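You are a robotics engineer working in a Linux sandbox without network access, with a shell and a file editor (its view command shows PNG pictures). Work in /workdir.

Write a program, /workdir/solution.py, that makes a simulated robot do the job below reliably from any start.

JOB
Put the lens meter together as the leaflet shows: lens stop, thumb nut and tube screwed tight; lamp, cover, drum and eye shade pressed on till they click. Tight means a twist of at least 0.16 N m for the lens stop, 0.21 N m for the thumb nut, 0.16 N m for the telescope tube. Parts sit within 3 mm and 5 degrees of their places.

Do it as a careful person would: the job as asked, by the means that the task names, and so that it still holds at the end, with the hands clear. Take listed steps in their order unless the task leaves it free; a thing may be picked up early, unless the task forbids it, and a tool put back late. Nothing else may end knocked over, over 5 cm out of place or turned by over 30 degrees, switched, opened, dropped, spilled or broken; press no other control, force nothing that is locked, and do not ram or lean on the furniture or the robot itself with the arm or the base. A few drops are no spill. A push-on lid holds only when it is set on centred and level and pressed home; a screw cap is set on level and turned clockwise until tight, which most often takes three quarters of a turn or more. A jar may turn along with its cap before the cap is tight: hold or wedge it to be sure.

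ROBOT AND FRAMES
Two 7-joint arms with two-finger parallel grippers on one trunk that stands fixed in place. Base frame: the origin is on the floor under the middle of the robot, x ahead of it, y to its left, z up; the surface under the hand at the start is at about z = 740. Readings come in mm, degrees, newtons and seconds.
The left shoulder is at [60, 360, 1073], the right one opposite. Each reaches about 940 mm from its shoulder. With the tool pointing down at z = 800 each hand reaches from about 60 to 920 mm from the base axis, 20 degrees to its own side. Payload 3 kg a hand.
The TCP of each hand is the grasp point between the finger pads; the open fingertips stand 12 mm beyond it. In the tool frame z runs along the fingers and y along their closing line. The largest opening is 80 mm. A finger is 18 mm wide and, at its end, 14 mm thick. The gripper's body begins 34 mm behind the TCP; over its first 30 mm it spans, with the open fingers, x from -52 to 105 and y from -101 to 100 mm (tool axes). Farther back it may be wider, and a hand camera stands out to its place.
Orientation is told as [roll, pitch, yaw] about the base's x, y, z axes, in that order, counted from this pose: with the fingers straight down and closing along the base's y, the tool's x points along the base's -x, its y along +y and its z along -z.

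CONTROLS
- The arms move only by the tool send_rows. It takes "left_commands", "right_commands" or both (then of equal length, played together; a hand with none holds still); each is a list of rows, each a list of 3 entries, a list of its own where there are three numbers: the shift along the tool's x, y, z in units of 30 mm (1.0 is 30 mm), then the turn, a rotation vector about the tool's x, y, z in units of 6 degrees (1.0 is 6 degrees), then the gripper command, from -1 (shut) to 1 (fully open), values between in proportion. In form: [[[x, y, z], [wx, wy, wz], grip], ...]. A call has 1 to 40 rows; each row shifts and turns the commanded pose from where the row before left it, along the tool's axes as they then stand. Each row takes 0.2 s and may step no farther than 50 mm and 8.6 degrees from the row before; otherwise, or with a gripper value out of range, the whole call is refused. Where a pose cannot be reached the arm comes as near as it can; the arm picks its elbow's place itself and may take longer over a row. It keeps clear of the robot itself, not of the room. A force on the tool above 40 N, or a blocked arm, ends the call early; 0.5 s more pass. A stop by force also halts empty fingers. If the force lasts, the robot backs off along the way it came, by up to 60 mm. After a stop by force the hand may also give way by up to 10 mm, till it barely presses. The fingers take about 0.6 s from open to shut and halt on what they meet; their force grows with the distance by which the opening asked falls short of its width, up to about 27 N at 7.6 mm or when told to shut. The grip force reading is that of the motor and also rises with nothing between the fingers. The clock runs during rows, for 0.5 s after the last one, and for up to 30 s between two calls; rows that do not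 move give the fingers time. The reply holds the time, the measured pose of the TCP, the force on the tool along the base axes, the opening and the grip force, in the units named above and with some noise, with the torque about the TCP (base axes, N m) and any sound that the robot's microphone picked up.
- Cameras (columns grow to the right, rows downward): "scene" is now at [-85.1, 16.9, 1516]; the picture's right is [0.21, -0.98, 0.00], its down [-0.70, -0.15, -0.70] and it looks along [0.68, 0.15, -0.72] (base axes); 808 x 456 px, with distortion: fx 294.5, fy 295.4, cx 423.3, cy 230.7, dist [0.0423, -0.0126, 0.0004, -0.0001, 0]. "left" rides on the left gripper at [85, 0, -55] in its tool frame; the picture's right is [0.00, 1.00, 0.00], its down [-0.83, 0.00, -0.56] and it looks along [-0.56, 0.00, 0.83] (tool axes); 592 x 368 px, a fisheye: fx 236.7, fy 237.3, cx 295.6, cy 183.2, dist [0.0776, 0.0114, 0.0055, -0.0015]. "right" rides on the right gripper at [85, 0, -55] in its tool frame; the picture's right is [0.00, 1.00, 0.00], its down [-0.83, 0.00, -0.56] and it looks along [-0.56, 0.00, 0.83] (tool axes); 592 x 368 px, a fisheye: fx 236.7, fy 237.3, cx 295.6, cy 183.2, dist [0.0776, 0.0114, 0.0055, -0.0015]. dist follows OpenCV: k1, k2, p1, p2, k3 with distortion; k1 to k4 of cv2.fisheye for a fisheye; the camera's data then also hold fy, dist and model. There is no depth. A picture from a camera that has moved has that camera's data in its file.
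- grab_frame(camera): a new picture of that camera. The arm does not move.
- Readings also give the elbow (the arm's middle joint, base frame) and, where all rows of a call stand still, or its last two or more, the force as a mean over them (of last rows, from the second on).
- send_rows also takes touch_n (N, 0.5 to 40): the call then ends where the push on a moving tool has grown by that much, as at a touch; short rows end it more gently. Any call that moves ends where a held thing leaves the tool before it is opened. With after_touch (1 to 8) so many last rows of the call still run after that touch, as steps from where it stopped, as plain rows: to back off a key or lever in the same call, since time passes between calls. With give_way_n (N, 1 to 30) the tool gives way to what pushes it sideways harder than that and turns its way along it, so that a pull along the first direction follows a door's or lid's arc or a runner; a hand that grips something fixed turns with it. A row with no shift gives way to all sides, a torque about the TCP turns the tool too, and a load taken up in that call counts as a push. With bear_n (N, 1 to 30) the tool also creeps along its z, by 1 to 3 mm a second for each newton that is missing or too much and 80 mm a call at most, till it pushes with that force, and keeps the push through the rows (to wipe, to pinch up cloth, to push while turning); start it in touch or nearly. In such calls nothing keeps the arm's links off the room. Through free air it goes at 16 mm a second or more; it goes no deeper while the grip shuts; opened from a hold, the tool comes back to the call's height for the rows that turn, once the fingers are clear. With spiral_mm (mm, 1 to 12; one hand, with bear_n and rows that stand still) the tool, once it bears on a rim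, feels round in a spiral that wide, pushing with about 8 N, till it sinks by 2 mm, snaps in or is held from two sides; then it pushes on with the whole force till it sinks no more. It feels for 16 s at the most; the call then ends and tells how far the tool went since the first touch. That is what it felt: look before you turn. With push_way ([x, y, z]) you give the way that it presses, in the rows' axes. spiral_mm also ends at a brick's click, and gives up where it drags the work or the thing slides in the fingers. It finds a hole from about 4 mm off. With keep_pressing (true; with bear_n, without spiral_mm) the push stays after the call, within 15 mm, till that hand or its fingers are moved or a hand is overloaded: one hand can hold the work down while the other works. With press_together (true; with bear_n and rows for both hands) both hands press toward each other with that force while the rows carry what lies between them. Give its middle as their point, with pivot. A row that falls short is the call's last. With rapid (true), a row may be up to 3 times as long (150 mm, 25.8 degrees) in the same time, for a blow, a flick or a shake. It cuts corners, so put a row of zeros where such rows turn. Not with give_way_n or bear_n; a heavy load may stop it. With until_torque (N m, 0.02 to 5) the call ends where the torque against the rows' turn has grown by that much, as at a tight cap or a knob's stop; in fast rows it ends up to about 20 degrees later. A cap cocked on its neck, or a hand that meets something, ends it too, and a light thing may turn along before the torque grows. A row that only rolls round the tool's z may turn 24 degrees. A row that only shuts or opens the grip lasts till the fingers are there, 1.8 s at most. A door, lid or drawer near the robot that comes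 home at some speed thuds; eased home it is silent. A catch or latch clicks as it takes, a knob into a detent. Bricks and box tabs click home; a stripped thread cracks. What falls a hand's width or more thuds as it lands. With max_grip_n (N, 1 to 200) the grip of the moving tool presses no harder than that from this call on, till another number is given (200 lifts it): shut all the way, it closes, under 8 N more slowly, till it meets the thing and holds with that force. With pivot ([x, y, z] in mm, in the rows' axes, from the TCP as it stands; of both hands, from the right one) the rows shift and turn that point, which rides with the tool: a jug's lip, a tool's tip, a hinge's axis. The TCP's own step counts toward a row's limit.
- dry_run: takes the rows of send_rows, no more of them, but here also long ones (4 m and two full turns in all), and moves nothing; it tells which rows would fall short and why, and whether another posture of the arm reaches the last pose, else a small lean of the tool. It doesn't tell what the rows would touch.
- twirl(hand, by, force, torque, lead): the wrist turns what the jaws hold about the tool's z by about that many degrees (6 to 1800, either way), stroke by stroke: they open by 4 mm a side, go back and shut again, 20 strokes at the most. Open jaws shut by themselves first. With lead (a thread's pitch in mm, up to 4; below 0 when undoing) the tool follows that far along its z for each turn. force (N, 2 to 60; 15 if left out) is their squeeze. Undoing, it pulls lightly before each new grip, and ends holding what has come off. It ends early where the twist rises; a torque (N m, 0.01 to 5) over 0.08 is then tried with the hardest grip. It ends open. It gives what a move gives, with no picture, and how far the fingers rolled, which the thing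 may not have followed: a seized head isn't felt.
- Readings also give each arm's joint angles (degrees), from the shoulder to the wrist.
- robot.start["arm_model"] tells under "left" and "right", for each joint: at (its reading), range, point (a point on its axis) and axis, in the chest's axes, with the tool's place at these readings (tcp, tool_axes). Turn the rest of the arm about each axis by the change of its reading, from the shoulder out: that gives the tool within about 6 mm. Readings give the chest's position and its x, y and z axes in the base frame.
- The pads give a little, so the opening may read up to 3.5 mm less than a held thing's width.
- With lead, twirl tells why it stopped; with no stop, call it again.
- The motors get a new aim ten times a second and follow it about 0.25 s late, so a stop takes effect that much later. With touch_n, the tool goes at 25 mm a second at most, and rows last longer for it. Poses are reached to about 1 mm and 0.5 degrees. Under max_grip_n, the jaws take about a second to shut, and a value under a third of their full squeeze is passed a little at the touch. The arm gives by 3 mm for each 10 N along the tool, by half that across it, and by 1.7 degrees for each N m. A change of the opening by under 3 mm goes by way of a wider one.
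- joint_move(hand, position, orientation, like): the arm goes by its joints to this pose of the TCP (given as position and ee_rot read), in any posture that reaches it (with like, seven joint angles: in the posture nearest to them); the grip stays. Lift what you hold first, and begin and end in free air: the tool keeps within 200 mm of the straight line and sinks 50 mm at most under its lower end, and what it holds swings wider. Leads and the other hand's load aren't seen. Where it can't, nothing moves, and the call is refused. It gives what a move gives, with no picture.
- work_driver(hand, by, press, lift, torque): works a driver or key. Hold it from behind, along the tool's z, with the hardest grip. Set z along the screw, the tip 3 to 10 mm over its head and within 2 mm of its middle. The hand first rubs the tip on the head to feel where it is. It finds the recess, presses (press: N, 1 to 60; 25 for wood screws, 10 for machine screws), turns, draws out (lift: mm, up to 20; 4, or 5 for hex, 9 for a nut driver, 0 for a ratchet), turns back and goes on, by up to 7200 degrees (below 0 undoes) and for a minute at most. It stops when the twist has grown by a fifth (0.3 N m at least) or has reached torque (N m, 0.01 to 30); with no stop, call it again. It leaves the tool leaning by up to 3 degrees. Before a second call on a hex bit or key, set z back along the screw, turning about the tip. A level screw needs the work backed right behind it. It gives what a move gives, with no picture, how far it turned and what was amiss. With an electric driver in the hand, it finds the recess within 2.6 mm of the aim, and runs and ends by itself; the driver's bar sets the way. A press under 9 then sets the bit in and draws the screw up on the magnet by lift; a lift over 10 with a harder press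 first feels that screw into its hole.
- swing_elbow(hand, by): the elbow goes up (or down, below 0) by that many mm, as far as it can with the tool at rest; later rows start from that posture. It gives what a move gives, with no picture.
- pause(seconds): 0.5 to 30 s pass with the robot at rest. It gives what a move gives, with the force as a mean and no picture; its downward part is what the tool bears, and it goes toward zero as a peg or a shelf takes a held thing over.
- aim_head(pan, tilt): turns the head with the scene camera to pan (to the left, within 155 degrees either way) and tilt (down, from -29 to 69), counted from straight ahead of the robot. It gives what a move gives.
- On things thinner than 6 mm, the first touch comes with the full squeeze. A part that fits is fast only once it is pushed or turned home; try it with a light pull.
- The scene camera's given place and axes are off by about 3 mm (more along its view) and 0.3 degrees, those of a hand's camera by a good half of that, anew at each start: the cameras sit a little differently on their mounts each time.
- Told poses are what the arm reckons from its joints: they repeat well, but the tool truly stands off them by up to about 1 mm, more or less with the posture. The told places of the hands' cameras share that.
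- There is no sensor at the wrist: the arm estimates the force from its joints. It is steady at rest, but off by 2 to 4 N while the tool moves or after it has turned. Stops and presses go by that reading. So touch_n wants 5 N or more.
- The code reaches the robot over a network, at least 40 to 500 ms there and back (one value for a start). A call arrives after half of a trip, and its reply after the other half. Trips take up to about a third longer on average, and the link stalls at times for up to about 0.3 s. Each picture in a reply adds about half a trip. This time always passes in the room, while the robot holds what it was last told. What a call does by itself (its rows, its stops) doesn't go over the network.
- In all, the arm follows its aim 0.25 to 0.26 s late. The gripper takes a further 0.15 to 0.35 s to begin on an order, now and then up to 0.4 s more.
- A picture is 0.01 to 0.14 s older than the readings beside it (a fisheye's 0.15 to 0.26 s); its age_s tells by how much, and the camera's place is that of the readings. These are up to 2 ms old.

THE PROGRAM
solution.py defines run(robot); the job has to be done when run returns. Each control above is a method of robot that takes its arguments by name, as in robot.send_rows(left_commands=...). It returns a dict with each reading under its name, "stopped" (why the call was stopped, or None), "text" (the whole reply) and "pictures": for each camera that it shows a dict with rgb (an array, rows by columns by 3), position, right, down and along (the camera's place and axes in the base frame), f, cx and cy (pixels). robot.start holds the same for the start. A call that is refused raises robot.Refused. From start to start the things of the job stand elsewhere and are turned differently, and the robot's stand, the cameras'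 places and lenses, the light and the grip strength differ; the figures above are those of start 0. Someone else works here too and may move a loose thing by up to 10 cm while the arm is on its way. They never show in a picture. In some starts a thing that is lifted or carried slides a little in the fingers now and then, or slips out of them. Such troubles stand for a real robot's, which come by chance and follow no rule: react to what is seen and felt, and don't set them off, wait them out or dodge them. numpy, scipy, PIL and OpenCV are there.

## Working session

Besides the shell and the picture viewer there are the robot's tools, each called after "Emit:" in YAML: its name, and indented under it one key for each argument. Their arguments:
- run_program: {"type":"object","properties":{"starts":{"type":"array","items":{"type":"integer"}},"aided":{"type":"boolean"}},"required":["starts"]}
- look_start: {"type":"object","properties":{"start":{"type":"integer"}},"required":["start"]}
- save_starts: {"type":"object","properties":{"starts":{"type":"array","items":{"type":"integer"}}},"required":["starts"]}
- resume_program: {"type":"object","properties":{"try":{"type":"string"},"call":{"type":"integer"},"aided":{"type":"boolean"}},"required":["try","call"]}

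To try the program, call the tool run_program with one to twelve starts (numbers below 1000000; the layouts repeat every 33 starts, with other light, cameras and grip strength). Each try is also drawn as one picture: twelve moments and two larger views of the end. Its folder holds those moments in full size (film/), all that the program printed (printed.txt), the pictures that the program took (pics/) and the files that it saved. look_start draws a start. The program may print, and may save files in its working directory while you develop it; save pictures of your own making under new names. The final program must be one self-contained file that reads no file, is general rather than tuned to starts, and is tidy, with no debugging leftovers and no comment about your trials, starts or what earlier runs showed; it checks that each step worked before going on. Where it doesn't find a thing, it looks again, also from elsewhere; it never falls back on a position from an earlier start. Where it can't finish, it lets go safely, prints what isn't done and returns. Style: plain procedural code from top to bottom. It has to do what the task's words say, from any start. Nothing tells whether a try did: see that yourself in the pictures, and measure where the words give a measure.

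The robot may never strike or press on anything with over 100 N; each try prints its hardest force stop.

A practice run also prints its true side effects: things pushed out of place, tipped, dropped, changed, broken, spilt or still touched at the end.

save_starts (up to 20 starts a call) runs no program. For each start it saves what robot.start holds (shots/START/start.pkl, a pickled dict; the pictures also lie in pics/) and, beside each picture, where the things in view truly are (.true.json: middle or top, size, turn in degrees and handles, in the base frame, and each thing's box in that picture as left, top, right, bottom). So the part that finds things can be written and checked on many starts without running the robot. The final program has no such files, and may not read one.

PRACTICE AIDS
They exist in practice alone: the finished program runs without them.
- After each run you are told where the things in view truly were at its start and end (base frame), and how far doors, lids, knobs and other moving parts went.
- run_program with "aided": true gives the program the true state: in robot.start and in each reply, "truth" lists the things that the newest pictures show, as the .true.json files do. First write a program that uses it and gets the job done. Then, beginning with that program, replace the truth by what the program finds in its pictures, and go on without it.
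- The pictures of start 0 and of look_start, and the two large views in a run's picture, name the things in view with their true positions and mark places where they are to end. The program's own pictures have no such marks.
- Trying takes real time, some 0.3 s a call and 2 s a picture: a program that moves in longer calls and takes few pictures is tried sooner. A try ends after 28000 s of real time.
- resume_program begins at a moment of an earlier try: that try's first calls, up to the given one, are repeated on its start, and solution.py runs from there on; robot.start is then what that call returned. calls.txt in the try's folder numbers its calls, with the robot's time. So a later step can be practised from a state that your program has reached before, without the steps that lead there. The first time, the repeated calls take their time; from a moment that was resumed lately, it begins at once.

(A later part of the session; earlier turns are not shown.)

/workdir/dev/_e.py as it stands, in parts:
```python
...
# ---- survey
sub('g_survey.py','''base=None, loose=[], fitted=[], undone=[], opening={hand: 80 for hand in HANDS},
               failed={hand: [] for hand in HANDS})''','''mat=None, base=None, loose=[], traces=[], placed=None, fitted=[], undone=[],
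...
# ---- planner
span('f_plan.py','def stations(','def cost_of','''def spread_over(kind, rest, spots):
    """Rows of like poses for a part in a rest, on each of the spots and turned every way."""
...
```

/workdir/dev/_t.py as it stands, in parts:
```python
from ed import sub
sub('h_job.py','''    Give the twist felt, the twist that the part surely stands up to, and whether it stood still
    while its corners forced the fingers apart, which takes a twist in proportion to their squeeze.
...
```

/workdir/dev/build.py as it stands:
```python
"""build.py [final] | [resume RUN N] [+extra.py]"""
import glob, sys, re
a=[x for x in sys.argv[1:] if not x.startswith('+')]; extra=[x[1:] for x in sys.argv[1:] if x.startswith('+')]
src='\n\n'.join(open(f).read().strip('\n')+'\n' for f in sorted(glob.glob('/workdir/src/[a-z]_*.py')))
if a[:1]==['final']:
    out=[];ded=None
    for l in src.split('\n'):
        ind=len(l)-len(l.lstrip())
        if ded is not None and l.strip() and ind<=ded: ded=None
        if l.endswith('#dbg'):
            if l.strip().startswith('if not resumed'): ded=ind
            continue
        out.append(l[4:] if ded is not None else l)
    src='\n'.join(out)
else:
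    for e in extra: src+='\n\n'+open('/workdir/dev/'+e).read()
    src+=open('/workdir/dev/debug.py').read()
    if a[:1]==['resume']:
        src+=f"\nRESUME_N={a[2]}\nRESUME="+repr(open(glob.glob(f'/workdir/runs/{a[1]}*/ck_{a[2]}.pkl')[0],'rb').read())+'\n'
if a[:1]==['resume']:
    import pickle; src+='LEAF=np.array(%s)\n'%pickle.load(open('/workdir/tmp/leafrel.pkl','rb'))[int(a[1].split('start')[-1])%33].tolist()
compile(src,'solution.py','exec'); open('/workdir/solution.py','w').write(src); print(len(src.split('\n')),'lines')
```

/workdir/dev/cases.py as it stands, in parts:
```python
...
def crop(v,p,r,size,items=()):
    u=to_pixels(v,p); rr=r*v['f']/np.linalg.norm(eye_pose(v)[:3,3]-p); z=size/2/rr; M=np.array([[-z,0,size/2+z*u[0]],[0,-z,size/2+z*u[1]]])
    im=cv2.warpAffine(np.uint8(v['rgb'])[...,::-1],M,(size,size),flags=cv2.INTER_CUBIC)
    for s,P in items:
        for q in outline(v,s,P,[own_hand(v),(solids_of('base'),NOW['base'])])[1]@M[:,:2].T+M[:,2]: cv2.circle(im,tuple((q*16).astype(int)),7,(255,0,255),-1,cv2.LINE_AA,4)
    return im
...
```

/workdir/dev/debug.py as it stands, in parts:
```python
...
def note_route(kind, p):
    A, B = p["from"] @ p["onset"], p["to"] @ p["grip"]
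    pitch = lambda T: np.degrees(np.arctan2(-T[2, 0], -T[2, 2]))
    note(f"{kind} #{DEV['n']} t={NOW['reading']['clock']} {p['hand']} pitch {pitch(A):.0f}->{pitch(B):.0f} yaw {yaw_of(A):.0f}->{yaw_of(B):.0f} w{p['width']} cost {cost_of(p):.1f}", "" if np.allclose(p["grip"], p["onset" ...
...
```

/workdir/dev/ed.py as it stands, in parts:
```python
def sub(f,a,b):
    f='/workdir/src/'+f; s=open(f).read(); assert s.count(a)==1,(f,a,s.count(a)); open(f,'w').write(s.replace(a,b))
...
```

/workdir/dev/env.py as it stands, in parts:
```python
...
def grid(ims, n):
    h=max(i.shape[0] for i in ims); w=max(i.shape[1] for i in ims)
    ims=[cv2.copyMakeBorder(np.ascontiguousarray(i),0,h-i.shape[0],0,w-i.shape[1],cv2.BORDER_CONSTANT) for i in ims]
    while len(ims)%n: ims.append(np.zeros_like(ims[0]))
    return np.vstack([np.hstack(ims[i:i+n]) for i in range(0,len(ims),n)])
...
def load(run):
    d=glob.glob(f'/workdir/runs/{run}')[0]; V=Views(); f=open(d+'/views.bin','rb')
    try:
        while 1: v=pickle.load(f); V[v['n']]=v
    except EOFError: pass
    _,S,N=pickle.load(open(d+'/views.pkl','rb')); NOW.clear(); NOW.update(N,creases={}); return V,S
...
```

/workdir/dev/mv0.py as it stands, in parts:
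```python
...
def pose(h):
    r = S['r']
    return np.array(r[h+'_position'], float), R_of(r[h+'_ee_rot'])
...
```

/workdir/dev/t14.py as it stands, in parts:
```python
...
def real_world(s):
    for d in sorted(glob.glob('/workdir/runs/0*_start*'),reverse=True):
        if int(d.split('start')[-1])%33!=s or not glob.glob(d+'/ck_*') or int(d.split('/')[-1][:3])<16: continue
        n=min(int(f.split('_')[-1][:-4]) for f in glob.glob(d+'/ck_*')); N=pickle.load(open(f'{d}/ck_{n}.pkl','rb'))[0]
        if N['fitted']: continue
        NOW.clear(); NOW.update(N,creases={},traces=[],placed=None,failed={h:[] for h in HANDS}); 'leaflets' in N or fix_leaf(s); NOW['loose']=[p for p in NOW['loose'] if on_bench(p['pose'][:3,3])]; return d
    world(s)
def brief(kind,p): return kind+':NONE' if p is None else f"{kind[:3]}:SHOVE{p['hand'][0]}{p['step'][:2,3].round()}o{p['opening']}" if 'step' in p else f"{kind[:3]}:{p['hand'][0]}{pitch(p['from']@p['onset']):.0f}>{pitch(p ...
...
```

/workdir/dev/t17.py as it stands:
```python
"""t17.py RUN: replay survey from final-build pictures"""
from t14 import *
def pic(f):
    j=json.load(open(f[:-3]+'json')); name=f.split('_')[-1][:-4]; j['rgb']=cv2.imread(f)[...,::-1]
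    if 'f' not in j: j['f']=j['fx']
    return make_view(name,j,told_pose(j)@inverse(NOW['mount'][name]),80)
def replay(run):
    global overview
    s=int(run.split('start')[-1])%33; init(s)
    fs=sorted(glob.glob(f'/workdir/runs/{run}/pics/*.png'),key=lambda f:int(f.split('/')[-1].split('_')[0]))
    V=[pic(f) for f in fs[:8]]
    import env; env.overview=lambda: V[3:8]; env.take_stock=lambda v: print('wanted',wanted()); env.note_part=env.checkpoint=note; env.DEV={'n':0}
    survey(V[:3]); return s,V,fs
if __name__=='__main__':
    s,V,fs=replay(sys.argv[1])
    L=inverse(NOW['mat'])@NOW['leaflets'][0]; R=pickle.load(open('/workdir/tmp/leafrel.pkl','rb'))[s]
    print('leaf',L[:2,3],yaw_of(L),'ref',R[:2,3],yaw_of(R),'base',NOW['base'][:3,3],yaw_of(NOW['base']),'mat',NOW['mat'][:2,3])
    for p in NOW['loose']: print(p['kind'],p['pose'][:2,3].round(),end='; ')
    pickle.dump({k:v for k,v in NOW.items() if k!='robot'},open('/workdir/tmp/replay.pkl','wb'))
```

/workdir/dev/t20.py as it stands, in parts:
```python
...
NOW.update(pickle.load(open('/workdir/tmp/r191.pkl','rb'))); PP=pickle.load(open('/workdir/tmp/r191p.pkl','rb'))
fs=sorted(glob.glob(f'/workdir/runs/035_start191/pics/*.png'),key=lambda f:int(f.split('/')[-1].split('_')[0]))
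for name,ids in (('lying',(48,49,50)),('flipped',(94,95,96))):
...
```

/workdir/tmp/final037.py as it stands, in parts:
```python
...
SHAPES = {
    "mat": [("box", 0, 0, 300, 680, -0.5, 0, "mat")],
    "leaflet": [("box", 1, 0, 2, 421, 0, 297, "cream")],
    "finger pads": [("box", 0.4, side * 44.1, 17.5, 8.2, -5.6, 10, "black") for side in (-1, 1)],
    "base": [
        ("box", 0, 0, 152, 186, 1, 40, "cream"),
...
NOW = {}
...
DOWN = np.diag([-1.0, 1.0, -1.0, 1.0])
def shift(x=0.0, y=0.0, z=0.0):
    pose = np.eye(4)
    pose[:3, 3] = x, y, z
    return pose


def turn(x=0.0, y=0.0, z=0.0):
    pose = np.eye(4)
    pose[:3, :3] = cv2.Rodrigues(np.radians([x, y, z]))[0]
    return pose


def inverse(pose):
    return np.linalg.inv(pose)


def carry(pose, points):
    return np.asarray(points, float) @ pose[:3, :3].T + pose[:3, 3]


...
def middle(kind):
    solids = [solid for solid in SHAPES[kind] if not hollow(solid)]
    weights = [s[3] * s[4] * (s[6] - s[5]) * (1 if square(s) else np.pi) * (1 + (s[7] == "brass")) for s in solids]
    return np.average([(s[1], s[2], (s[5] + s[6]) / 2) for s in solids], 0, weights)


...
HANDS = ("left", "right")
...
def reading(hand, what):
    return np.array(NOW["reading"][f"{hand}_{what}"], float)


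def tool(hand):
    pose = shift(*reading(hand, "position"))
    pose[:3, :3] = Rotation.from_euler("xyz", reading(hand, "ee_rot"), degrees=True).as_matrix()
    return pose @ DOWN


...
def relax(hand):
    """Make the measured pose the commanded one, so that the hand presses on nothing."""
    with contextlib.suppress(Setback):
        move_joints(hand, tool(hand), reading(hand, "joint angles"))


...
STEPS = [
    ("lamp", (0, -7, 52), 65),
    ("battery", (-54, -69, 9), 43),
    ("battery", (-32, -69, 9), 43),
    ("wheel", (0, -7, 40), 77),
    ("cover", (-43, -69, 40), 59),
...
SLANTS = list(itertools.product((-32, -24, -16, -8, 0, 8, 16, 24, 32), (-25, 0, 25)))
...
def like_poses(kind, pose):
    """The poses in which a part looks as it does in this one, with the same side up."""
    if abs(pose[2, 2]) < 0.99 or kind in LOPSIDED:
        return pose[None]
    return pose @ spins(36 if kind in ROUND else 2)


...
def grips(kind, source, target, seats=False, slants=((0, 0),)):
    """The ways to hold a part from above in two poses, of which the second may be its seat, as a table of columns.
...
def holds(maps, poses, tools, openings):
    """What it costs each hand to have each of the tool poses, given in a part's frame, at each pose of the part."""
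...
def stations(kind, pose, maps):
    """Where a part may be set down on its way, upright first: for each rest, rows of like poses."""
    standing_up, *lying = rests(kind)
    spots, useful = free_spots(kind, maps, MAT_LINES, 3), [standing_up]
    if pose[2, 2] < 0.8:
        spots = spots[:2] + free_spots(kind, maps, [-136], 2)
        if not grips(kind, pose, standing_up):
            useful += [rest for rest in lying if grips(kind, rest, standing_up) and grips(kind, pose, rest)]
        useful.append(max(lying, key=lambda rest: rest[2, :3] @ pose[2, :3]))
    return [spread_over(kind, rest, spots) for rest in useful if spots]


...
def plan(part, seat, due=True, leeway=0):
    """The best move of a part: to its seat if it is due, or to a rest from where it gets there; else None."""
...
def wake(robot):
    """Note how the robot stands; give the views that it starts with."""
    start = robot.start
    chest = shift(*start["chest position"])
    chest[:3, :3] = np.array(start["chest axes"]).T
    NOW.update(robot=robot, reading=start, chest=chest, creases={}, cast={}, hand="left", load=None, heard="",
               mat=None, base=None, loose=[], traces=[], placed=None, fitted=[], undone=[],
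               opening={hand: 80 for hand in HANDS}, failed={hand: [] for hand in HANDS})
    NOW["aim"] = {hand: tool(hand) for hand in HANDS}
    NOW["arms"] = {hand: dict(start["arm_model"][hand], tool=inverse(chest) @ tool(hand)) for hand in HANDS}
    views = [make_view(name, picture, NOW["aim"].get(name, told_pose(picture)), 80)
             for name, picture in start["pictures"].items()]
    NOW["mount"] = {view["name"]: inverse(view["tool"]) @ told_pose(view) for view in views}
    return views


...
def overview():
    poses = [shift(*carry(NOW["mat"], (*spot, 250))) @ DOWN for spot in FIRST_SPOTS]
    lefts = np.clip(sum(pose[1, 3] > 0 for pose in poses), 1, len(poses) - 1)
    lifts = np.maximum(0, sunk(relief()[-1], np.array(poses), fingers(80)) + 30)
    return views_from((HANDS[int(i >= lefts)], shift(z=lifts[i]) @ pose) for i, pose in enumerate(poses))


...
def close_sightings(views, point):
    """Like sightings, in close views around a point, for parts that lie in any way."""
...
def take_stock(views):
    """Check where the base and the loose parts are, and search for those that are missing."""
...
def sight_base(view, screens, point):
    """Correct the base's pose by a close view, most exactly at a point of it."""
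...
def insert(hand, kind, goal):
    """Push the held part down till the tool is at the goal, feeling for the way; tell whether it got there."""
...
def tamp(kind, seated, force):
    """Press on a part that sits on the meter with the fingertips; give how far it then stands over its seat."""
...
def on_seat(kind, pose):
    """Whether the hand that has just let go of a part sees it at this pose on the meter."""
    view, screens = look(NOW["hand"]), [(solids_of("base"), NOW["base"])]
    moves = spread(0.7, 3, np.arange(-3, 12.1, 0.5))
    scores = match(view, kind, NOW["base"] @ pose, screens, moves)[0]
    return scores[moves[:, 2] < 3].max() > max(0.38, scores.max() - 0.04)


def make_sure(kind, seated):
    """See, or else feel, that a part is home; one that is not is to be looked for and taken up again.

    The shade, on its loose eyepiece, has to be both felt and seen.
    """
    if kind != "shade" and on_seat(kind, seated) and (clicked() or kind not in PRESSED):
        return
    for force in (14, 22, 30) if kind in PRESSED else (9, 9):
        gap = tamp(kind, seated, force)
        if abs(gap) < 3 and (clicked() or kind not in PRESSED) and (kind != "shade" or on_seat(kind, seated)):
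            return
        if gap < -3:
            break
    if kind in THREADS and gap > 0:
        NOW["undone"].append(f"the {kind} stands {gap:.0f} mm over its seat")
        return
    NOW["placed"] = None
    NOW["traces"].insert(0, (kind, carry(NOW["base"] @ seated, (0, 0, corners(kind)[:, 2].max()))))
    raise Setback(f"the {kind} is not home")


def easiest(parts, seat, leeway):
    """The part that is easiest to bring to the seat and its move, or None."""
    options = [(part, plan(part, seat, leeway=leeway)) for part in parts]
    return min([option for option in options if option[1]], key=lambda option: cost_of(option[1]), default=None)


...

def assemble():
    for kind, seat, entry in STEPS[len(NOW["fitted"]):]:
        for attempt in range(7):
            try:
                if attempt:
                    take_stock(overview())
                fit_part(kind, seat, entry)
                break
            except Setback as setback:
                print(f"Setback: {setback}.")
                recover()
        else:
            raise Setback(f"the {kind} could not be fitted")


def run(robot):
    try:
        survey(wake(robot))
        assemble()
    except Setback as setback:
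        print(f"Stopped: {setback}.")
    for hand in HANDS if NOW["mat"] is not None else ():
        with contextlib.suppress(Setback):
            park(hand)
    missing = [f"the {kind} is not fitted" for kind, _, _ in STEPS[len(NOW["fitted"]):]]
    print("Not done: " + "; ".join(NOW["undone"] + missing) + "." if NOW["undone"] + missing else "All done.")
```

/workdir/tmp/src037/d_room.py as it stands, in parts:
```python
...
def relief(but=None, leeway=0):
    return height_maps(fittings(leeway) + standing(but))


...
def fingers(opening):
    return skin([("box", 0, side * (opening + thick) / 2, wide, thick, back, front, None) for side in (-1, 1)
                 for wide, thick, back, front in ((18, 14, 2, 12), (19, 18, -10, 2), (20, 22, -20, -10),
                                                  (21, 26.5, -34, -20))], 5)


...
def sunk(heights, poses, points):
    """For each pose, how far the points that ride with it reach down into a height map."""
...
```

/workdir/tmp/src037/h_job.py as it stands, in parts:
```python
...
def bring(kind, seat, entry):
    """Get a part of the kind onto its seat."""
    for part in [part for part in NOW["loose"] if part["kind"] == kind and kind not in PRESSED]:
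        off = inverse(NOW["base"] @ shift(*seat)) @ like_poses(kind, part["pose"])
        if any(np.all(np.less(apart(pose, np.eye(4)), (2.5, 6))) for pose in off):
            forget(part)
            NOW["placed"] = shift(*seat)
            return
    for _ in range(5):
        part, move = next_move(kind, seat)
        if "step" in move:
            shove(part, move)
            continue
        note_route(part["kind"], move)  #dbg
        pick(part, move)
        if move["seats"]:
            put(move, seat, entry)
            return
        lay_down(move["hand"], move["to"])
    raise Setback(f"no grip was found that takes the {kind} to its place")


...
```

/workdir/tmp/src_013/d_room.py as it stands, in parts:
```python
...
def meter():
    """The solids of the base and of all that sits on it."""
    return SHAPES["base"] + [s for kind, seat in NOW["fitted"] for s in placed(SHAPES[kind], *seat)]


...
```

View /workdir/tmp/a.png

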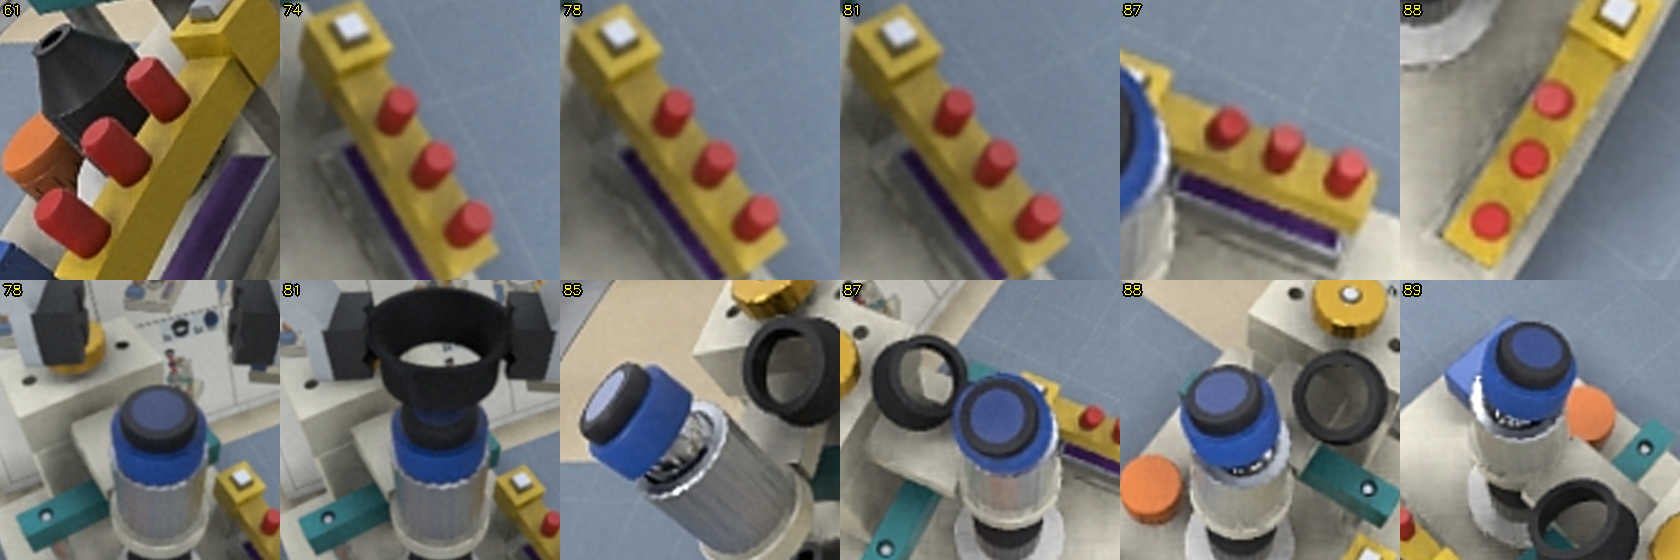

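```bash
cd /workdir/dev; cat > t25.py <<'E'
from t17 import *
from cases import crop
import env
NOW.update(pickle.load(open('/workdir/tmp/r200.pkl','rb')))
fs=sorted(glob.glob(f'/workdir/runs/037_start200/pics/*.png'),key=lambda f:int(f.split('/')[-1].split('_')[0]))
NOW['fitted']=[(k,q) for k,q,_ in STEPS[:17]]; NOW['loose']=[]; B=NOW['base']
views=[pic(fs[i]) for i in (87,88,89)]
f=sorted(close_sightings(views,carry(B,(0,-7,198))),key=lambda e:-e[0])
for sc,k,P in f[:4]: print(round(sc,2),carry(inverse(B)@P,middle(k)),(inverse(B)@P)[:3,2])
P=f[0][2]; pickle.dump(P,open('/workdir/tmp/r200p.pkl','wb'))
cv2.imwrite('/workdir/tmp/a.png',grid([crop(v,carry(P,middle('shade')),40,330,[(SHAPES['shade'],P)]) for v in views+[pic(fs[85]),pic(fs[86])]],5))
p=dict(kind='shade',pose=P); NOW['loose']=[p]; maps=relief(p,0)
for there in stations('shade',P,maps):
  for sl in (((0,0),),SLANTS):
    ch=grips('shade',P,there[0,0],False,sl)
    if not ch: print(there[0,0][2,:3],len(sl),'no grips'); continue
    h=holds(maps,P[None,None],ch['onset'],ch['opening']); 
    d=np.array([sunk(maps[0],[P@o],fingers(w))[0] for o,w in zip(ch['onset'],ch['opening'])])
    print(there[0,0][2,:3],len(sl),len(ch['cost']),np.isfinite(h).sum(),'least sunk',np.sort(d)[:5])
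E
time python t25.py; cat ../src/d_room.py
```

```text
0.78 [ 14.95  37.94 152.76] [-0.01  0.51 -0.86]
0.78 [ 14.94  37.93 152.73] [-0.01  0.51 -0.86]
0.74 [ 15.14  38.   153.04] [-0.04  0.49 -0.87]
0.74 [ 15.23  37.92 152.79] [-0.06  0.51 -0.86]
[0. 0. 1.] 1 16 0 least sunk [18.56 18.56 18.56 18.56 18.84]
[0. 0. 1.] 27 244 0 least sunk [5.28 5.28 5.55 5.55 5.88]
[-0.  0. -1.] 1 74 26 least sunk [-13.87 -13.87 -13.87 -13.87 -13.3 ]
[-0.  0. -1.] 27 1002 222 least sunk [-23.85 -23.85 -23.2  -23.2  -22.74]
# ---------------------------------------------------------------- room for the hand

MARGINS = (1, 2, 4, 7, 11, 16)


def standing(but=None):
    """The meter and the loose parts, as a list of (solids, pose)."""
    loose = [(SHAPES[part["kind"]], part["pose"]) for part in NOW["loose"] if part is not but]
    return loose + ([(solids_of("base"), NOW["base"])] if NOW["base"] is not None else [])


def fittings(leeway=0):
    """The bench and all on it that is no part of the meter, likewise.

    A leaning leaflet counts as an ample flight of steps behind its foot, trimmed by the leeway.
    """
    steps = [("box", 45 + 0.52 * top, 0, 100 - 2 * leeway, 422 - 2 * leeway, 0, top, None)
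             for top in range(10, 271, 10)]
    return [] if NOW["mat"] is None else [(FIXTURES, NOW["mat"]), *[(steps, foot) for foot in NOW["leaflets"]]]


def forget(part):
    """Strike a part from the loose ones, and keep a trace of where it was."""
    NOW["loose"] = [other for other in NOW["loose"] if other is not part]
    NOW["traces"].insert(0, (part["kind"], carry(part["pose"], middle(part["kind"]))))


def slices(solid):
    """A solid that narrows toward its top, cut into layers."""
    form, x, y, a, b, bottom, top, paint = solid
    if form != "cone" or a <= b:
        return [solid]
    radii, levels = np.linspace(a, b, 6), np.linspace(bottom, top, 6)
    return [(form, x, y, *radii[i:i + 2], *levels[i:i + 2], paint) for i in range(5)]


def height_maps(things):
    """Maps of how high things stand, widened by each of the margins."""
    layers = [carry(pose, creases([layer], max(1.0, layer[3] / 50))[:, :3])
              for solids, pose in things for solid in solids if not hollow(solid) for layer in slices(solid)]
    heights = np.zeros((1300, 2200), np.float32)
    for points in sorted(layers, key=lambda points: points[:, 2].max()):
        hull = cv2.convexHull(np.int32(np.rint(points[:, 1::-1] + [1100, 0])))
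        cv2.fillConvexPoly(heights, hull, points[:, 2].max())
    maps = []
    for growth in np.diff((0, *MARGINS)):
        heights = cv2.dilate(heights, cv2.getStructuringElement(cv2.MORPH_ELLIPSE, (2 * growth + 1,) * 2))
        maps.append(heights)
    return maps


def relief(but=None, leeway=0):
    return height_maps(fittings(leeway) + standing(but))


def skin(solids, step):
    """Points all over the faces of boxes."""
    found = []
    for _, x, y, a, b, bottom, top, _ in solids:
        ends = (x - a / 2, x + a / 2), (y - b / 2, y + b / 2), (bottom, top)
        points = np.stack(np.meshgrid(*[np.linspace(*end, int(np.ptp(end) / step) + 2) for end in ends]), -1)
        outer = np.ones(points.shape[:3], bool)
        outer[1:-1, 1:-1, 1:-1] = False
        found.append(points[outer])
    return np.vstack(found)


def fingers(opening):
    return skin([("box", 0, side * (opening + thick) / 2, wide, thick, back, front, None) for side in (-1, 1)
                 for wide, thick, back, front in ((18, 14, 2, 12), (19, 18, -10, 2), (20, 22, -20, -10),
                                                  (21, 26.5, -34, -20))], 5)


def cells(points):
    return np.int32(points[..., 0] + 0.5).clip(0, 1299), np.int32(points[..., 1] + 1100.5).clip(0, 2199)


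def sunk(heights, poses, points):
    """For each pose, how far the points that ride with it reach down into a height map."""
    depths = []
    for some in np.array_split(np.float32(poses), len(poses) // 50 + 1):
        carried = (some[:, :3, :3] @ np.float32(points).T + some[:, :3, 3:]).swapaxes(1, 2)
        depths.append((heights[cells(carried)] - carried[..., 2]).max(1))
    return np.concatenate(depths)


def crowding(maps, poses, opening):
    """For each tool pose, a cost that grows as the hand nears things; infinite where it meets them."""
    body, tips = skin(HAND, 7), fingers(opening)
    cost = np.zeros(len(poses))
    near_tips = near_body = np.arange(len(poses))
    for heights, margin, tip_cost, body_cost in zip(maps[::-1], MARGINS[::-1], (0.05, 0.1, 0.4, 1.2, 3, np.inf),
                                                    (0.2, 0.4, 1, 3, 8, np.inf)):
        near_tips, near_body = [some[sunk(heights, poses[some], points) > -clear]
                                for some, points, clear in ((near_tips, tips, 1), (near_body, body, margin))]
        cost[near_tips] += tip_cost
        cost[near_body] += body_cost
    return cost


# ---------------------------------------------------------------- reach of the arms


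def yaw_of(poses):
    """The turn of a tool about the vertical, told by its closing line."""
    return np.degrees(np.arctan2(-poses[..., 0, 1], poses[..., 1, 1]))


def wrapped(angles):
    return (angles + 180) % 360 - 180


def side_of(hand):
    return 1 if hand == "left" else -1


def shoulder(hand):
    return carry(NOW["chest"], NOW["arms"][hand]["point"][0])


def bearing(hand, poses):
    away = poses[..., :3, 3] - shoulder(hand)
    return np.degrees(np.arctan2(away[..., 1], away[..., 0]))


def wound(hand, poses):
    """The yaw of tool poses, counted so that the wrist can turn straight from one to another."""
    middle_yaw = bearing(hand, poses) - 45 * side_of(hand)
    return middle_yaw + wrapped(yaw_of(poses) - middle_yaw)


def chain(hand, angles):
    """For rows of joint angles: the joints' points, their axes and the tool's pose."""
    arm = NOW["arms"][hand]
    pose, points, axes = np.tile(NOW["chest"], (len(angles), 1, 1)), [], []
    for change, point, axis in zip((angles - arm["at"]).T, arm["point"], arm["axis"]):
        points.append(pose[:, :3, :3] @ point + pose[:, :3, 3])
        axes.append(pose[:, :3, :3] @ axis)
        step = np.tile(np.eye(4), (len(angles), 1, 1))
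        step[:, :3, :3] = Rotation.from_rotvec(np.outer(change, axis), degrees=True).as_matrix()
        step[:, :3, 3] = point - step[:, :3, :3] @ point
        pose = pose @ step
    return np.stack(points, 1), np.stack(axes, 1), pose @ arm["tool"]


def postures(hand, poses):
    """Joint angles, elbow up, for tool poses, and whether each is reached."""
    limits, side = np.array(NOW["arms"][hand]["range"]).T, side_of(hand)
    angles = np.tile([0.0, 30, 0, 100, 0, 50, 0], (len(poses), 1))
    angles[:, 0] = -side * bearing(hand, poses)
    angles[:, 6] = side * (wound(hand, poses) - bearing(hand, poses))
    ease = np.array([1, 1, 0.35, 1, 1, 1, 1])
    for _ in range(14):
        points, axes, tools = chain(hand, angles)
        turns = Rotation.from_matrix(poses[:, :3, :3] @ tools[:, :3, :3].swapaxes(1, 2)).as_rotvec()
        error = np.c_[(poses - tools)[:, :3, 3] / 300, turns]
        slopes = np.dstack([np.cross(axes, tools[:, None, :3, 3] - points) / 300, axes]) * ease[:, None]
        step = slopes @ np.linalg.solve(slopes.swapaxes(1, 2) @ slopes + 1e-3 * np.eye(6), error[..., None])
        step = np.degrees(step[..., 0]) * ease
        angles = np.clip(angles + step / np.maximum(1, abs(step).max(1, keepdims=True) / 20), *limits)
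    return angles, abs(error).max(1) < 0.003


def strain(hand, maps, poses):
    """For each tool pose, a cost that grows near poses that failed and near the arm's limits; infinite beyond."""
    angles, reached = postures(hand, poses)
    low, high = np.array(NOW["arms"][hand]["range"]).T
    low[3] = 31
    spare = np.minimum(angles - low, high - angles)
    points = chain(hand, angles)[0]
    underside = 62 * unit(lattice(*[np.arange(-3, 4)] * 2, -2.5)).reshape(-1, 3)
    for share in (0, 0.2, 0.4, 0.6, 0.8):
        forearm = np.tile(np.eye(4), (len(poses), 1, 1))
        forearm[:, :3, 3] = points[:, 4] + share * (points[:, 3] - points[:, 4])
        reached &= sunk(maps[-1], forearm, underside) < -8
    cost = (np.maximum(0, 1 - spare / 25) ** 2).sum(1) * 3 + (angles[:, 4] / 70) ** 2 + abs(angles[:, 6]) / 300
    cost += np.maximum(0, 20 - angles[:, 1]) / 20
    for failed in NOW["failed"][hand]:
        off = abs(poses - failed)
        cost += 3 * ((off[:, :2, 3].max(1) < 30) & (off[:, :3, :3].max((1, 2)) < 0.35))
    return np.where(reached & np.all(spare > [4, 4, 4, 1, 4, 4, 4], 1), cost, np.inf)


def trouble(hand, maps, poses, opening):
    cost = crowding(maps, poses, opening)
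    free = np.isfinite(cost)
    if free.any():
        cost[free] += strain(hand, maps, poses[free])
    return cost
real	0m6.848s
user	0m6.919s
sys	0m0.128s
```

View /workdir/tmp/a.png

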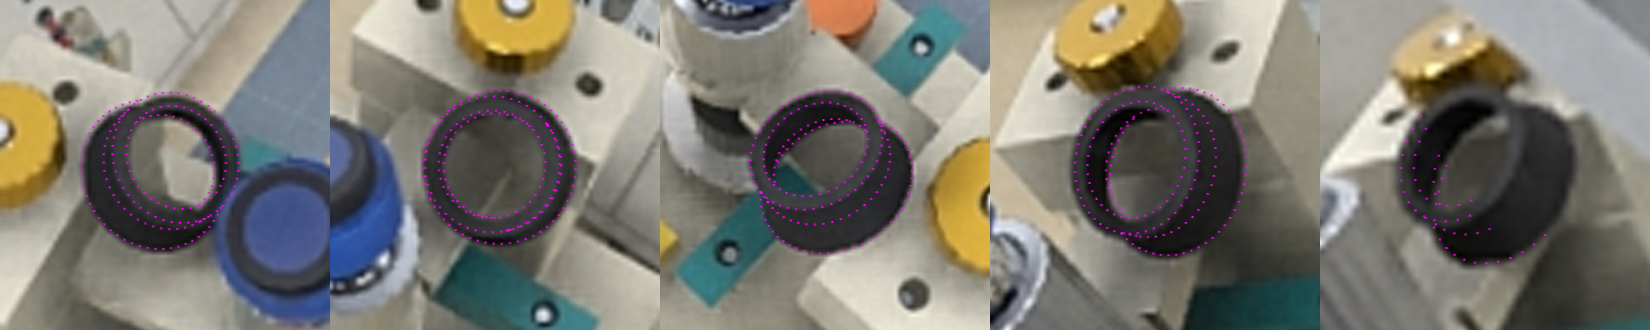

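```bash
cd /workdir/dev && python - <<'E'
from ed import *
sub('f_plan.py','''        if not grips(kind, pose, standing_up):
            useful += [rest for rest in lying if grips(kind, rest, standing_up) and grips(kind, pose, rest)]
        useful.append(max(lying, key=lambda rest: rest[2, :3] @ pose[2, :3]))
''','''        own = max(lying, key=lambda rest: rest[2, :3] @ pose[2, :3])
        if not grips(kind, own, standing_up):
            useful += [rest for rest in lying if grips(kind, rest, standing_up) and grips(kind, own, rest)]
        useful.append(own)
''')
sub('g_survey.py','placed=None, fitted=[], undone=[],','placed=None, jolted=False, fitted=[], undone=[],')
sub('h_job.py','''    NOW["placed"] = None
    NOW["traces"].insert(0, (kind, carry(''','''    NOW.update(placed=None, jolted=True)
    NOW["traces"].insert(0, (kind, carry(''')
sub('h_job.py','''def easiest(parts''','''def press_back(kind, seat):
    """Press on a part that only rests in its hole, in case it has come up; tell whether it is then home."""
    with contextlib.suppress(Setback):
        return any(abs(tamp(kind, shift(*seat), force)) < 3 for force in (9, 9, 14))
    return False


def easiest(parts''')
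sub('h_job.py','''        note_route(part["kind"], move)  #dbg
''','''        if move["seats"] and kind == "shade" and NOW["jolted"]:
            press_back(*NOW["fitted"][-1])
        note_route(part["kind"], move)  #dbg
''')
sub('h_job.py','''def run(robot):''','''def check_pins():
    """See, or else feel, that the later steps have not shaken a pin up."""
    seats = [seat for kind, seat in NOW["fitted"] if kind == "pin"]
    for seat in [seat for seat in seats if NOW["jolted"] or not on_seat("pin", shift(*seat))]:
        if not press_back("pin", seat):
            NOW["undone"].append("a pin is not felt to be home")


def run(robot):''')
sub('h_job.py','''        assemble()
    except''','''        assemble()
        check_pins()
    except''')
sub('h_job.py','''"""Whether the hand that has just let go of a part sees it at this pose on the meter."""''','''"""Whether the hand over the meter sees a part at this pose on it."""''')
st=open('/workdir/tmp/r200.pkl','rb').read()
open('/workdir/dev/x12.py','w').write(f'STATE200={st!r}\n'+'''
def resumed200(robot):
    NOW.update(_pk.loads(STATE200), robot=robot, creases={}, reading=robot.start, hand="left", jolted=True, loose=[], fitted=[(k, q) for k, q, _ in STEPS[:17]])
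    NOW["traces"] = [("shade", carry(NOW["base"], (0, -7, 198)))]
    NOW["aim"] = {h: tool(h) for h in HANDS}; NOW["opening"] = {h: float(reading(h, "gripper_width")) for h in HANDS}
    for h in HANDS: relax(h)
    take_stock(overview())
    return True
''')
E
cat > t26.py <<'E'
from t14 import *
NOW.update(pickle.load(open('/workdir/tmp/r200.pkl','rb'))); NOW['fitted']=[(k,q) for k,q,_ in STEPS[:17]]
p=dict(kind='shade',pose=pickle.load(open('/workdir/tmp/r200p.pkl','rb'))); NOW['loose']=[p]
for i in range(5):
    m=plan(p,STEPS[17][1]); print(brief('shade',m),flush=True)
    if not m or m['seats']: break
    p['pose']=m['to']; NOW['hand']=m['hand']
E
cat > t27.py <<'E'
"""pins in the last picture of each run; room to tamp them"""
from t17 import *
import env
for d in sorted(glob.glob('/workdir/runs/037_*'))+sorted(glob.glob('/workdir/runs/03[45]_*')):
    run=d.split('/')[-1]
    if run=='035_start191': continue
    s,V,fs=replay(run); NOW.update(fitted=[(k,q) for k,q,_ in STEPS],loose=[])
    for f in ([fs[i] for i in (87,88,89)] if run=='037_start200' else fs[-1:]):
        v=pic(f); env.look=lambda h:v; NOW['hand']=v['name']
        try: sight_base(v,[],(0,-7,189))
        except Setback: print('nobase')
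        o=[]; env.note=lambda *a,**k:o.append(f'{a[1]:.2f}/{a[2]:.2f}/z{a[3][2]:.1f}')
        r=[bool(on_seat('pin',shift(*q))) for k,q in NOW['fitted'] if k=='pin']; env.note=lambda *a,**k:None
        room=[]
        for k,q in NOW['fitted']:
            if k!='pin': continue
            leans = np.repeat(np.arange(-48, 49, 8), 4)
            tips = np.array([shift(z=25.6) @ turn(z=90 * i) @ turn(y=lean) @ DOWN @ shift(9 * np.sign(lean), 0, -12) for i, lean in enumerate(leans)])
            c=holds(relief(), like_poses(k,NOW['base']@shift(*q))[None], tips, np.full(len(tips), 2))[:, :, 0] + abs(leans[:, None]) / 13
            room.append(f'{c.min():.1f}@{leans[np.unravel_index(c.argmin(),c.shape)[1]]}')
        print(run,r,*o,'room',*room,flush=True)
E
export OMP_NUM_THREADS=1 OPENBLAS_NUM_THREADS=1; nohup python t27.py > ../tmp/t27.txt 2>&1 &
python t26.py; python build.py +x12.py && echo "resumed = resumed200" >> ../solution.py; cat ../tmp/t27.txt
```

```text
sha:l18>-53VIA(17)
sha:l-37>41(4)
2306 lines
```

Emit:
resume_program:
  try: "037_start200"
  call: 577

```text
start 200: the program ran to its end; ended at 1126 s after 88 calls; force stops 0; side effects: none; picture: runs/038_start200/film.png
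truly, at the start (base frame, mm): meter base middle [684.0, 52.0, 823.0], turned -84.0 degrees; battery middle [499.0, 422.0, 764.0], turned 35.0 degrees; battery middle [511.0, 55.0, 764.0], turned -148.0 degrees; axis wheel middle [788.0, 217.0, 746.0], turned 126.0 degrees; marker pad middle [836.0, 331.0, 747.0], turned -120.0 degrees; lens table middle [625.0, 202.0, 749.0], turned 26.0 degrees; marker arm middle [502.0, -311.0, 750.0], turned 89.0 degrees; marker pin middle [686.0, 262.0, 753.0], turned 175.0 degrees; marker pin middle [478.0, 124.0, 753.0], turned -109.0 degrees; marker pin middle [482.0, -79.0, 753.0], turned -152.0 degrees; telescope bridge middle [685.0, -141.0, 753.0], turned -80.0 degrees; eyepiece middle [545.0, -54.0, 756.0], turned 79.0 degrees; battery cover middle [761.0, 305.0, 751.0], turned 41.0 degrees; target lamp middle [650.0, 330.0, 752.0], turned 6.0 degrees; lens stop middle [602.0, 342.0, 762.0], turned -152.0 degrees; power drum middle [538.0, 120.0, 750.0], turned 110.0 degrees
truly, at the end (base frame, mm): meter base middle [684.0, 52.0, 823.0], turned -84.0 degrees; axis wheel middle [676.0, 52.0, 786.0], turned 164.0 degrees; marker pad middle [647.0, -9.0, 787.0], turned -84.0 degrees; lens table middle [713.0, 55.0, 837.0], turned 95.0 degrees; marker arm middle [662.0, -9.0, 821.0], turned -84.0 degrees; marker pin middle [629.0, -12.0, 823.0], turned 152.0 degrees; marker pin middle [665.0, -7.0, 829.0], turned 176.0 degrees; marker pin middle [648.0, -10.0, 824.0], turned 85.0 degrees; telescope bridge middle [716.0, 55.0, 878.0], turned -84.0 degrees; eyepiece middle [676.0, 51.0, 913.0], turned 87.0 degrees; battery cover middle [611.0, 88.0, 792.0], turned 95.0 degrees; lens stop middle [677.0, 51.0, 815.0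], turned -177.0 degrees; power drum middle [667.0, 105.0, 790.0], turned 85.0 degrees; thumb nut middle [754.0, 59.0, 898.0], turned -172.0 degrees; telescope tube middle [676.0, 51.0, 889.0], turned -52.0 degrees; eye shade middle [676.0, 51.0, 931.0], turned -150.0 degrees
Not done: a pin is not felt to be home; a pin is not felt to be home; a pin is not felt to be home.
```

```bash
cd /workdir && grep -v "  base\|maybe\|lead" runs/038_start200/log.txt | cut -c1-150 | head -80; cat tmp/t27.txt
```

```text
base scores [np.float64(0.63)]
  inspect [676.44  50.97 938.  ] 20
found shade 0.77 [721.  40. 891.] up [-0.52 -0.   -0.85]
missing []
shade #29 t=997.6 left pitch 18->-53 yaw -174->180 w38 cost 16.6  VIA [ 483.25 -105.74]
  above 0.74 [1.27 0.75]
  near 0.46 [0.13 0.27]
  width 33.6 off [-0.03  0.23 -0.53] [-0.06  0.    0.14]
shade #46 t=1049.8 left pitch -37->41 yaw -0->-24 w38 cost 3.9  
  above 0.71 [-0.6   3.95]
  near 0.66 [-0.42  0.18]
  width 35.2 off [0.31 0.01 0.4 ] [ 0.04  0.04 -0.19]
  in hand 0.62 [-0.07 -0.01 -0.08] -0.0 35.2
    #61 touch; line 
  down [-0.55  1.01  8.54] [0.9 0.5 0.2]  
  in hand 0.62 [-0.16 -0.01 -0.19] -0.0 35.2
  down [-0.31 -3.37  3.22] [-3.2 -3.3  5.8]  
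  in hand 0.62 [-0.09  0.01 -0.1 ] -0.0 35.2
  down [ 0.24 -1.09  0.14] [0.  0.5 1. ]  
    #78 touch; line {'heard': 'snap'}
  tamp [0.39 0.01 0.34]
  seated 0.75 0.75 [ 0.7 -0.7 -2.5]
RESULT ['a pin is not felt to be home', 'a pin is not felt to be home', 'a pin is not felt to be home'] 0
END real 236 cpu 31 clock 1126.2 calls 88 pics 19
037_start191 [True, True, True] 0.57/0.57/z-3.0 0.61/0.61/z-3.0 0.66/0.66/z-3.0 room inf@-48 inf@-48 inf@-48
037_start198 [True, True, False] 0.57/0.57/z-2.0 0.69/0.69/z-2.5 0.00/0.00/z-3.0 room inf@-48 inf@-48 inf@-48
037_start199 [True, True, True] 0.45/0.45/z-2.5 0.52/0.52/z-2.0 0.52/0.52/z-2.5 room inf@-48 inf@-48 inf@-48
037_start200 [True, True, True] 0.40/0.40/z-2.5 0.52/0.52/z-1.5 0.52/0.52/z-1.5 room inf@-48 inf@-48 inf@-48
037_start200 [True, True, True] 0.55/0.55/z-3.0 0.67/0.67/z-0.5 0.65/0.65/z-3.0 room inf@-48 inf@-48 inf@-48
037_start200 [True, True, True] 0.42/0.42/z1.5 0.57/0.57/z-2.0 0.56/0.56/z-2.0 room inf@-48 inf@-48 inf@-48
037_start201 [True, True, True] 0.59/0.59/z-2.5 0.68/0.68/z-1.5 0.67/0.67/z-3.0 room inf@-48 inf@-48 inf@-48
037_start202 [True, True, True] 0.52/0.52/z-3.0 0.64/0.64/z-2.5 0.68/0.68/z-3.0 room inf@-48 inf@-48 inf@-48
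037_start203 [True, True, True] 0.55/0.55/z-2.0 0.63/0.63/z-3.0 0.71/0.71/z-3.0 room inf@-48 inf@-48 inf@-48
037_start205 [True, True, True] 0.61/0.61/z-2.5 0.66/0.66/z-2.5 0.68/0.68/z-2.0 room inf@-48 inf@-48 inf@-48
037_start206 [True, True, True] 0.59/0.59/z-3.0 0.67/0.67/z-3.0 0.69/0.69/z-1.0 room inf@-48 inf@-48 inf@-48
037_start208 [True, True, True] 0.59/0.59/z-3.0 0.68/0.68/z-2.5 0.70/0.70/z-3.0 room inf@-48 inf@-48 inf@-48
wanted ['battery']
037_start219 [True, True, True] 0.59/0.59/z-2.0 0.65/0.65/z-3.0 0.72/0.72/z-2.0 room inf@-48 inf@-48 inf@-48
037_start224 [True, True, True] 0.62/0.62/z-1.0 0.69/0.69/z-3.0 0.69/0.69/z-2.5 room inf@-48 inf@-48 inf@-48
wanted ['nut']
034_start177 [True, True, True] 0.56/0.56/z-2.5 0.64/0.64/z-3.0 0.66/0.66/z-3.0 room inf@-48 inf@-48 inf@-48
034_start178 [True, True, True] 0.59/0.59/z-2.0 0.65/0.65/z-1.5 0.68/0.68/z-1.5 room inf@-48 inf@-48 inf@-48
034_start179 [True, True, True] 0.52/0.52/z-2.5 0.53/0.53/z-1.5 0.60/0.60/z-1.5 room inf@-48 inf@-48 inf@-48
034_start180 [True, True, True] 0.53/0.53/z-1.0 0.59/0.59/z-3.0 0.63/0.63/z-2.5 room inf@-48 inf@-48 inf@-48
034_start181 [True, True, True] 0.56/0.56/z-2.0 0.61/0.61/z-3.0 0.67/0.67/z-3.0 room inf@-48 inf@-48 inf@-48
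034_start182 [True, True, True] 0.59/0.59/z-3.0 0.62/0.62/z-3.0 0.69/0.69/z-3.0 room inf@-48 inf@-48 inf@-48
034_start183 [True, True, True] 0.65/0.65/z-2.0 0.71/0.71/z-2.0 0.74/0.74/z-3.0 room inf@-48 inf@-48 inf@-48
034_start184 [True, True, True] 0.58/0.58/z-1.5 0.64/0.64/z-2.0 0.71/0.71/z-3.0 room inf@-48 inf@-48 inf@-48
034_start185 [True, True, True] 0.57/0.57/z-1.0 0.66/0.66/z-3.0 0.70/0.70/z-2.5 room inf@-48 inf@-48 inf@-48
wanted ['battery']
034_start186 [True, True, True] 0.54/0.54/z-1.0 0.63/0.63/z-3.0 0.65/0.65/z-3.0 room inf@-48 inf@-48 inf@-48
034_start187 [True, True, True] 0.51/0.51/z-3.0 0.50/0.50/z-3.0 0.54/0.54/z-3.0 room inf@-48 inf@-48 inf@-48
034_start188 [True, True, True] 0.59/0.59/z-3.0 0.64/0.64/z-2.0 0.65/0.65/z-2.0 room inf@-48 inf@-48 inf@-48
wanted ['pin']
035_start189 [True, True, True] 0.58/0.58/z-2.5 0.69/0.69/z-2.0 0.67/0.67/z-1.5 room inf@-48 inf@-48 inf@-48
wanted ['pin']
035_start190 [True, True, True] 0.58/0.58/z-2.0 0.68/0.68/z-2.5 0.68/0.68/z-3.0 room inf@-48 inf@-48 inf@-48
wanted ['bridge']
035_start192 [True, True, True] 0.51/0.51/z-1.5 0.54/0.54/z-3.0 0.64/0.64/z-2.5 room inf@-48 inf@-48 inf@-48
035_start193 [True, True, True] 0.56/0.56/z-2.5 0.66/0.66/z-1.0 0.69/0.69/z-1.5 room inf@-48 inf@-48 inf@-48
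035_start194 [True, True, True] 0.57/0.57/z-3.0 0.67/0.67/z-2.5 0.66/0.66/z-3.0 room inf@-48 inf@-48 inf@-48
035_start195 [True, True, True] 0.56/0.56/z-1.5 0.63/0.63/z-3.0 0.65/0.65/z-2.0 room inf@-48 inf@-48 inf@-48
035_start196 [True, True, True] 0.58/0.58/z-2.0 0.66/0.66/z-3.0 0.66/0.66/z-2.0 room inf@-48 inf@-48 inf@-48
035_start197 [True, True, True] 0.57/0.57/z-1.5 0.61/0.61/z-1.5 0.65/0.65/z-1.5 room inf@-48 inf@-48 inf@-48
wanted ['lamp']
035_start204 [True, True, True] 0.45/0.45/z-1.0 0.48/0.48/z-2.5 0.50/0.50/z-3.0 room inf@-48 inf@-48 inf@-48
035_start207 [True, True, True] 0.63/0.63/z-2.5 0.68/0.68/z-2.5 0.74/0.74/z-3.0 room inf@-48 inf@-48 inf@-48
wanted ['pin']
035_start209 [True, True, True] 0.63/0.63/z-3.0 0.69/0.69/z-3.0 0.69/0.69/z-3.0 room inf@-48 inf@-48 inf@-48
```

```bash
cd /workdir/dev && python - <<'E'
from ed import *
sub('h_job.py','''    with contextlib.suppress(Setback):
        return any(abs(tamp(kind, shift(*seat), force)) < 3 for force in (9, 9, 14))
    return False
''','''    fitted, home = NOW["fitted"], False
    NOW["fitted"] = [other for other in fitted if other != (kind, seat)]
    with contextlib.suppress(Setback):
        home = any(abs(tamp(kind, shift(*seat), force)) < 3 for force in (9, 9, 14))
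    NOW["fitted"] = fitted
    return home
''')
sub('h_job.py','"""See, or else feel, that the later steps have not shaken a pin up."""','"""See that the pins are still in their holes; feel for those that are not seen, and for all after a jolt."""')
E
cat > t28.py <<'E'
from t14 import *
for s in range(int(sys.argv[1]),33,2):
    real_world(s); NOW['loose']=[]; room=[]
    for k,q,_ in STEPS[10:13]:
        NOW['fitted']=[(a,b) for a,b,_ in STEPS if b!=q]
        leans = np.repeat(np.arange(-48, 49, 8), 4)
        tips = np.array([shift(z=25.6) @ turn(z=90 * i) @ turn(y=lean) @ DOWN @ shift(9 * np.sign(lean), 0, -12) for i, lean in enumerate(leans)])
        c=holds(relief(), like_poses(k,NOW['base']@shift(*q))[None], tips, np.full(len(tips), 2))[:, :, 0] + abs(leans[:, None]) / 13
        room.append(f'{c.min():.1f}@{leans[np.unravel_index(c.argmin(),c.shape)[1]]}')
    print(s,*room,end=' | ',flush=True)
E
export OMP_NUM_THREADS=1 OPENBLAS_NUM_THREADS=1; nohup python t28.py 0 > ../tmp/t28a.txt 2>&1 &
nohup python t28.py 1 > ../tmp/t28b.txt 2>&1 &
python build.py +x12.py && echo "resumed = resumed200" >> ../solution.py
```

```text
2309 lines
```

Emit:
resume_program:
  try: "037_start200"
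  call: 577

```text
start 200: the program ran to its end; ended at 1172 s after 102 calls; force stops 0; side effects: none; picture: runs/039_start200/film.png
truly, at the start (base frame, mm): meter base middle [684.0, 52.0, 823.0], turned -84.0 degrees; battery middle [499.0, 422.0, 764.0], turned 35.0 degrees; battery middle [511.0, 55.0, 764.0], turned -148.0 degrees; axis wheel middle [788.0, 217.0, 746.0], turned 126.0 degrees; marker pad middle [836.0, 331.0, 747.0], turned -120.0 degrees; lens table middle [625.0, 202.0, 749.0], turned 26.0 degrees; marker arm middle [502.0, -311.0, 750.0], turned 89.0 degrees; marker pin middle [686.0, 262.0, 753.0], turned 175.0 degrees; marker pin middle [478.0, 124.0, 753.0], turned -109.0 degrees; marker pin middle [482.0, -79.0, 753.0], turned -152.0 degrees; telescope bridge middle [685.0, -141.0, 753.0], turned -80.0 degrees; eyepiece middle [545.0, -54.0, 756.0], turned 79.0 degrees; battery cover middle [761.0, 305.0, 751.0], turned 41.0 degrees; target lamp middle [650.0, 330.0, 752.0], turned 6.0 degrees; lens stop middle [602.0, 342.0, 762.0], turned -152.0 degrees; power drum middle [538.0, 120.0, 750.0], turned 110.0 degrees
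truly, at the end (base frame, mm): meter base middle [684.0, 52.0, 823.0], turned -84.0 degrees; axis wheel middle [676.0, 52.0, 786.0], turned 164.0 degrees; marker pad middle [647.0, -9.0, 787.0], turned -84.0 degrees; lens table middle [713.0, 55.0, 837.0], turned 95.0 degrees; marker arm middle [662.0, -8.0, 821.0], turned -84.0 degrees; marker pin middle [629.0, -12.0, 823.0], turned 152.0 degrees; telescope bridge middle [716.0, 55.0, 878.0], turned -84.0 degrees; eyepiece middle [676.0, 51.0, 913.0], turned 93.0 degrees; battery cover middle [611.0, 88.0, 792.0], turned 95.0 degrees; lens stop middle [677.0, 51.0, 815.0], turned -177.0 degrees; power drum middle [667.0, 105.0, 790.0], turned 85.0 degrees; thumb nut middle [754.0, 59.0, 898.0], turned -172.0 degrees; telescope tube middle [676.0, 51.0, 889.0], turned -52.0 degrees; eye shade middle [676.0, 51.0, 931.0], turned -91.0 degrees; hand nut middle [523.0, 710.0, 878.0], turned -90.0 degrees; clamp flange middle [523.0, 710.0, 859.0], turned -90.0 degrees
truly, parts that move: yellow left temple turns from 0 (shut) to 89 (open) degrees: 0 at the start, 0 to 0 on the way, 0 at the end; yellow right temple turns from 0 (shut) to 89 (open) degrees: 0 at the start, 0 to 0 on the way, 0 at the end
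All done.
```

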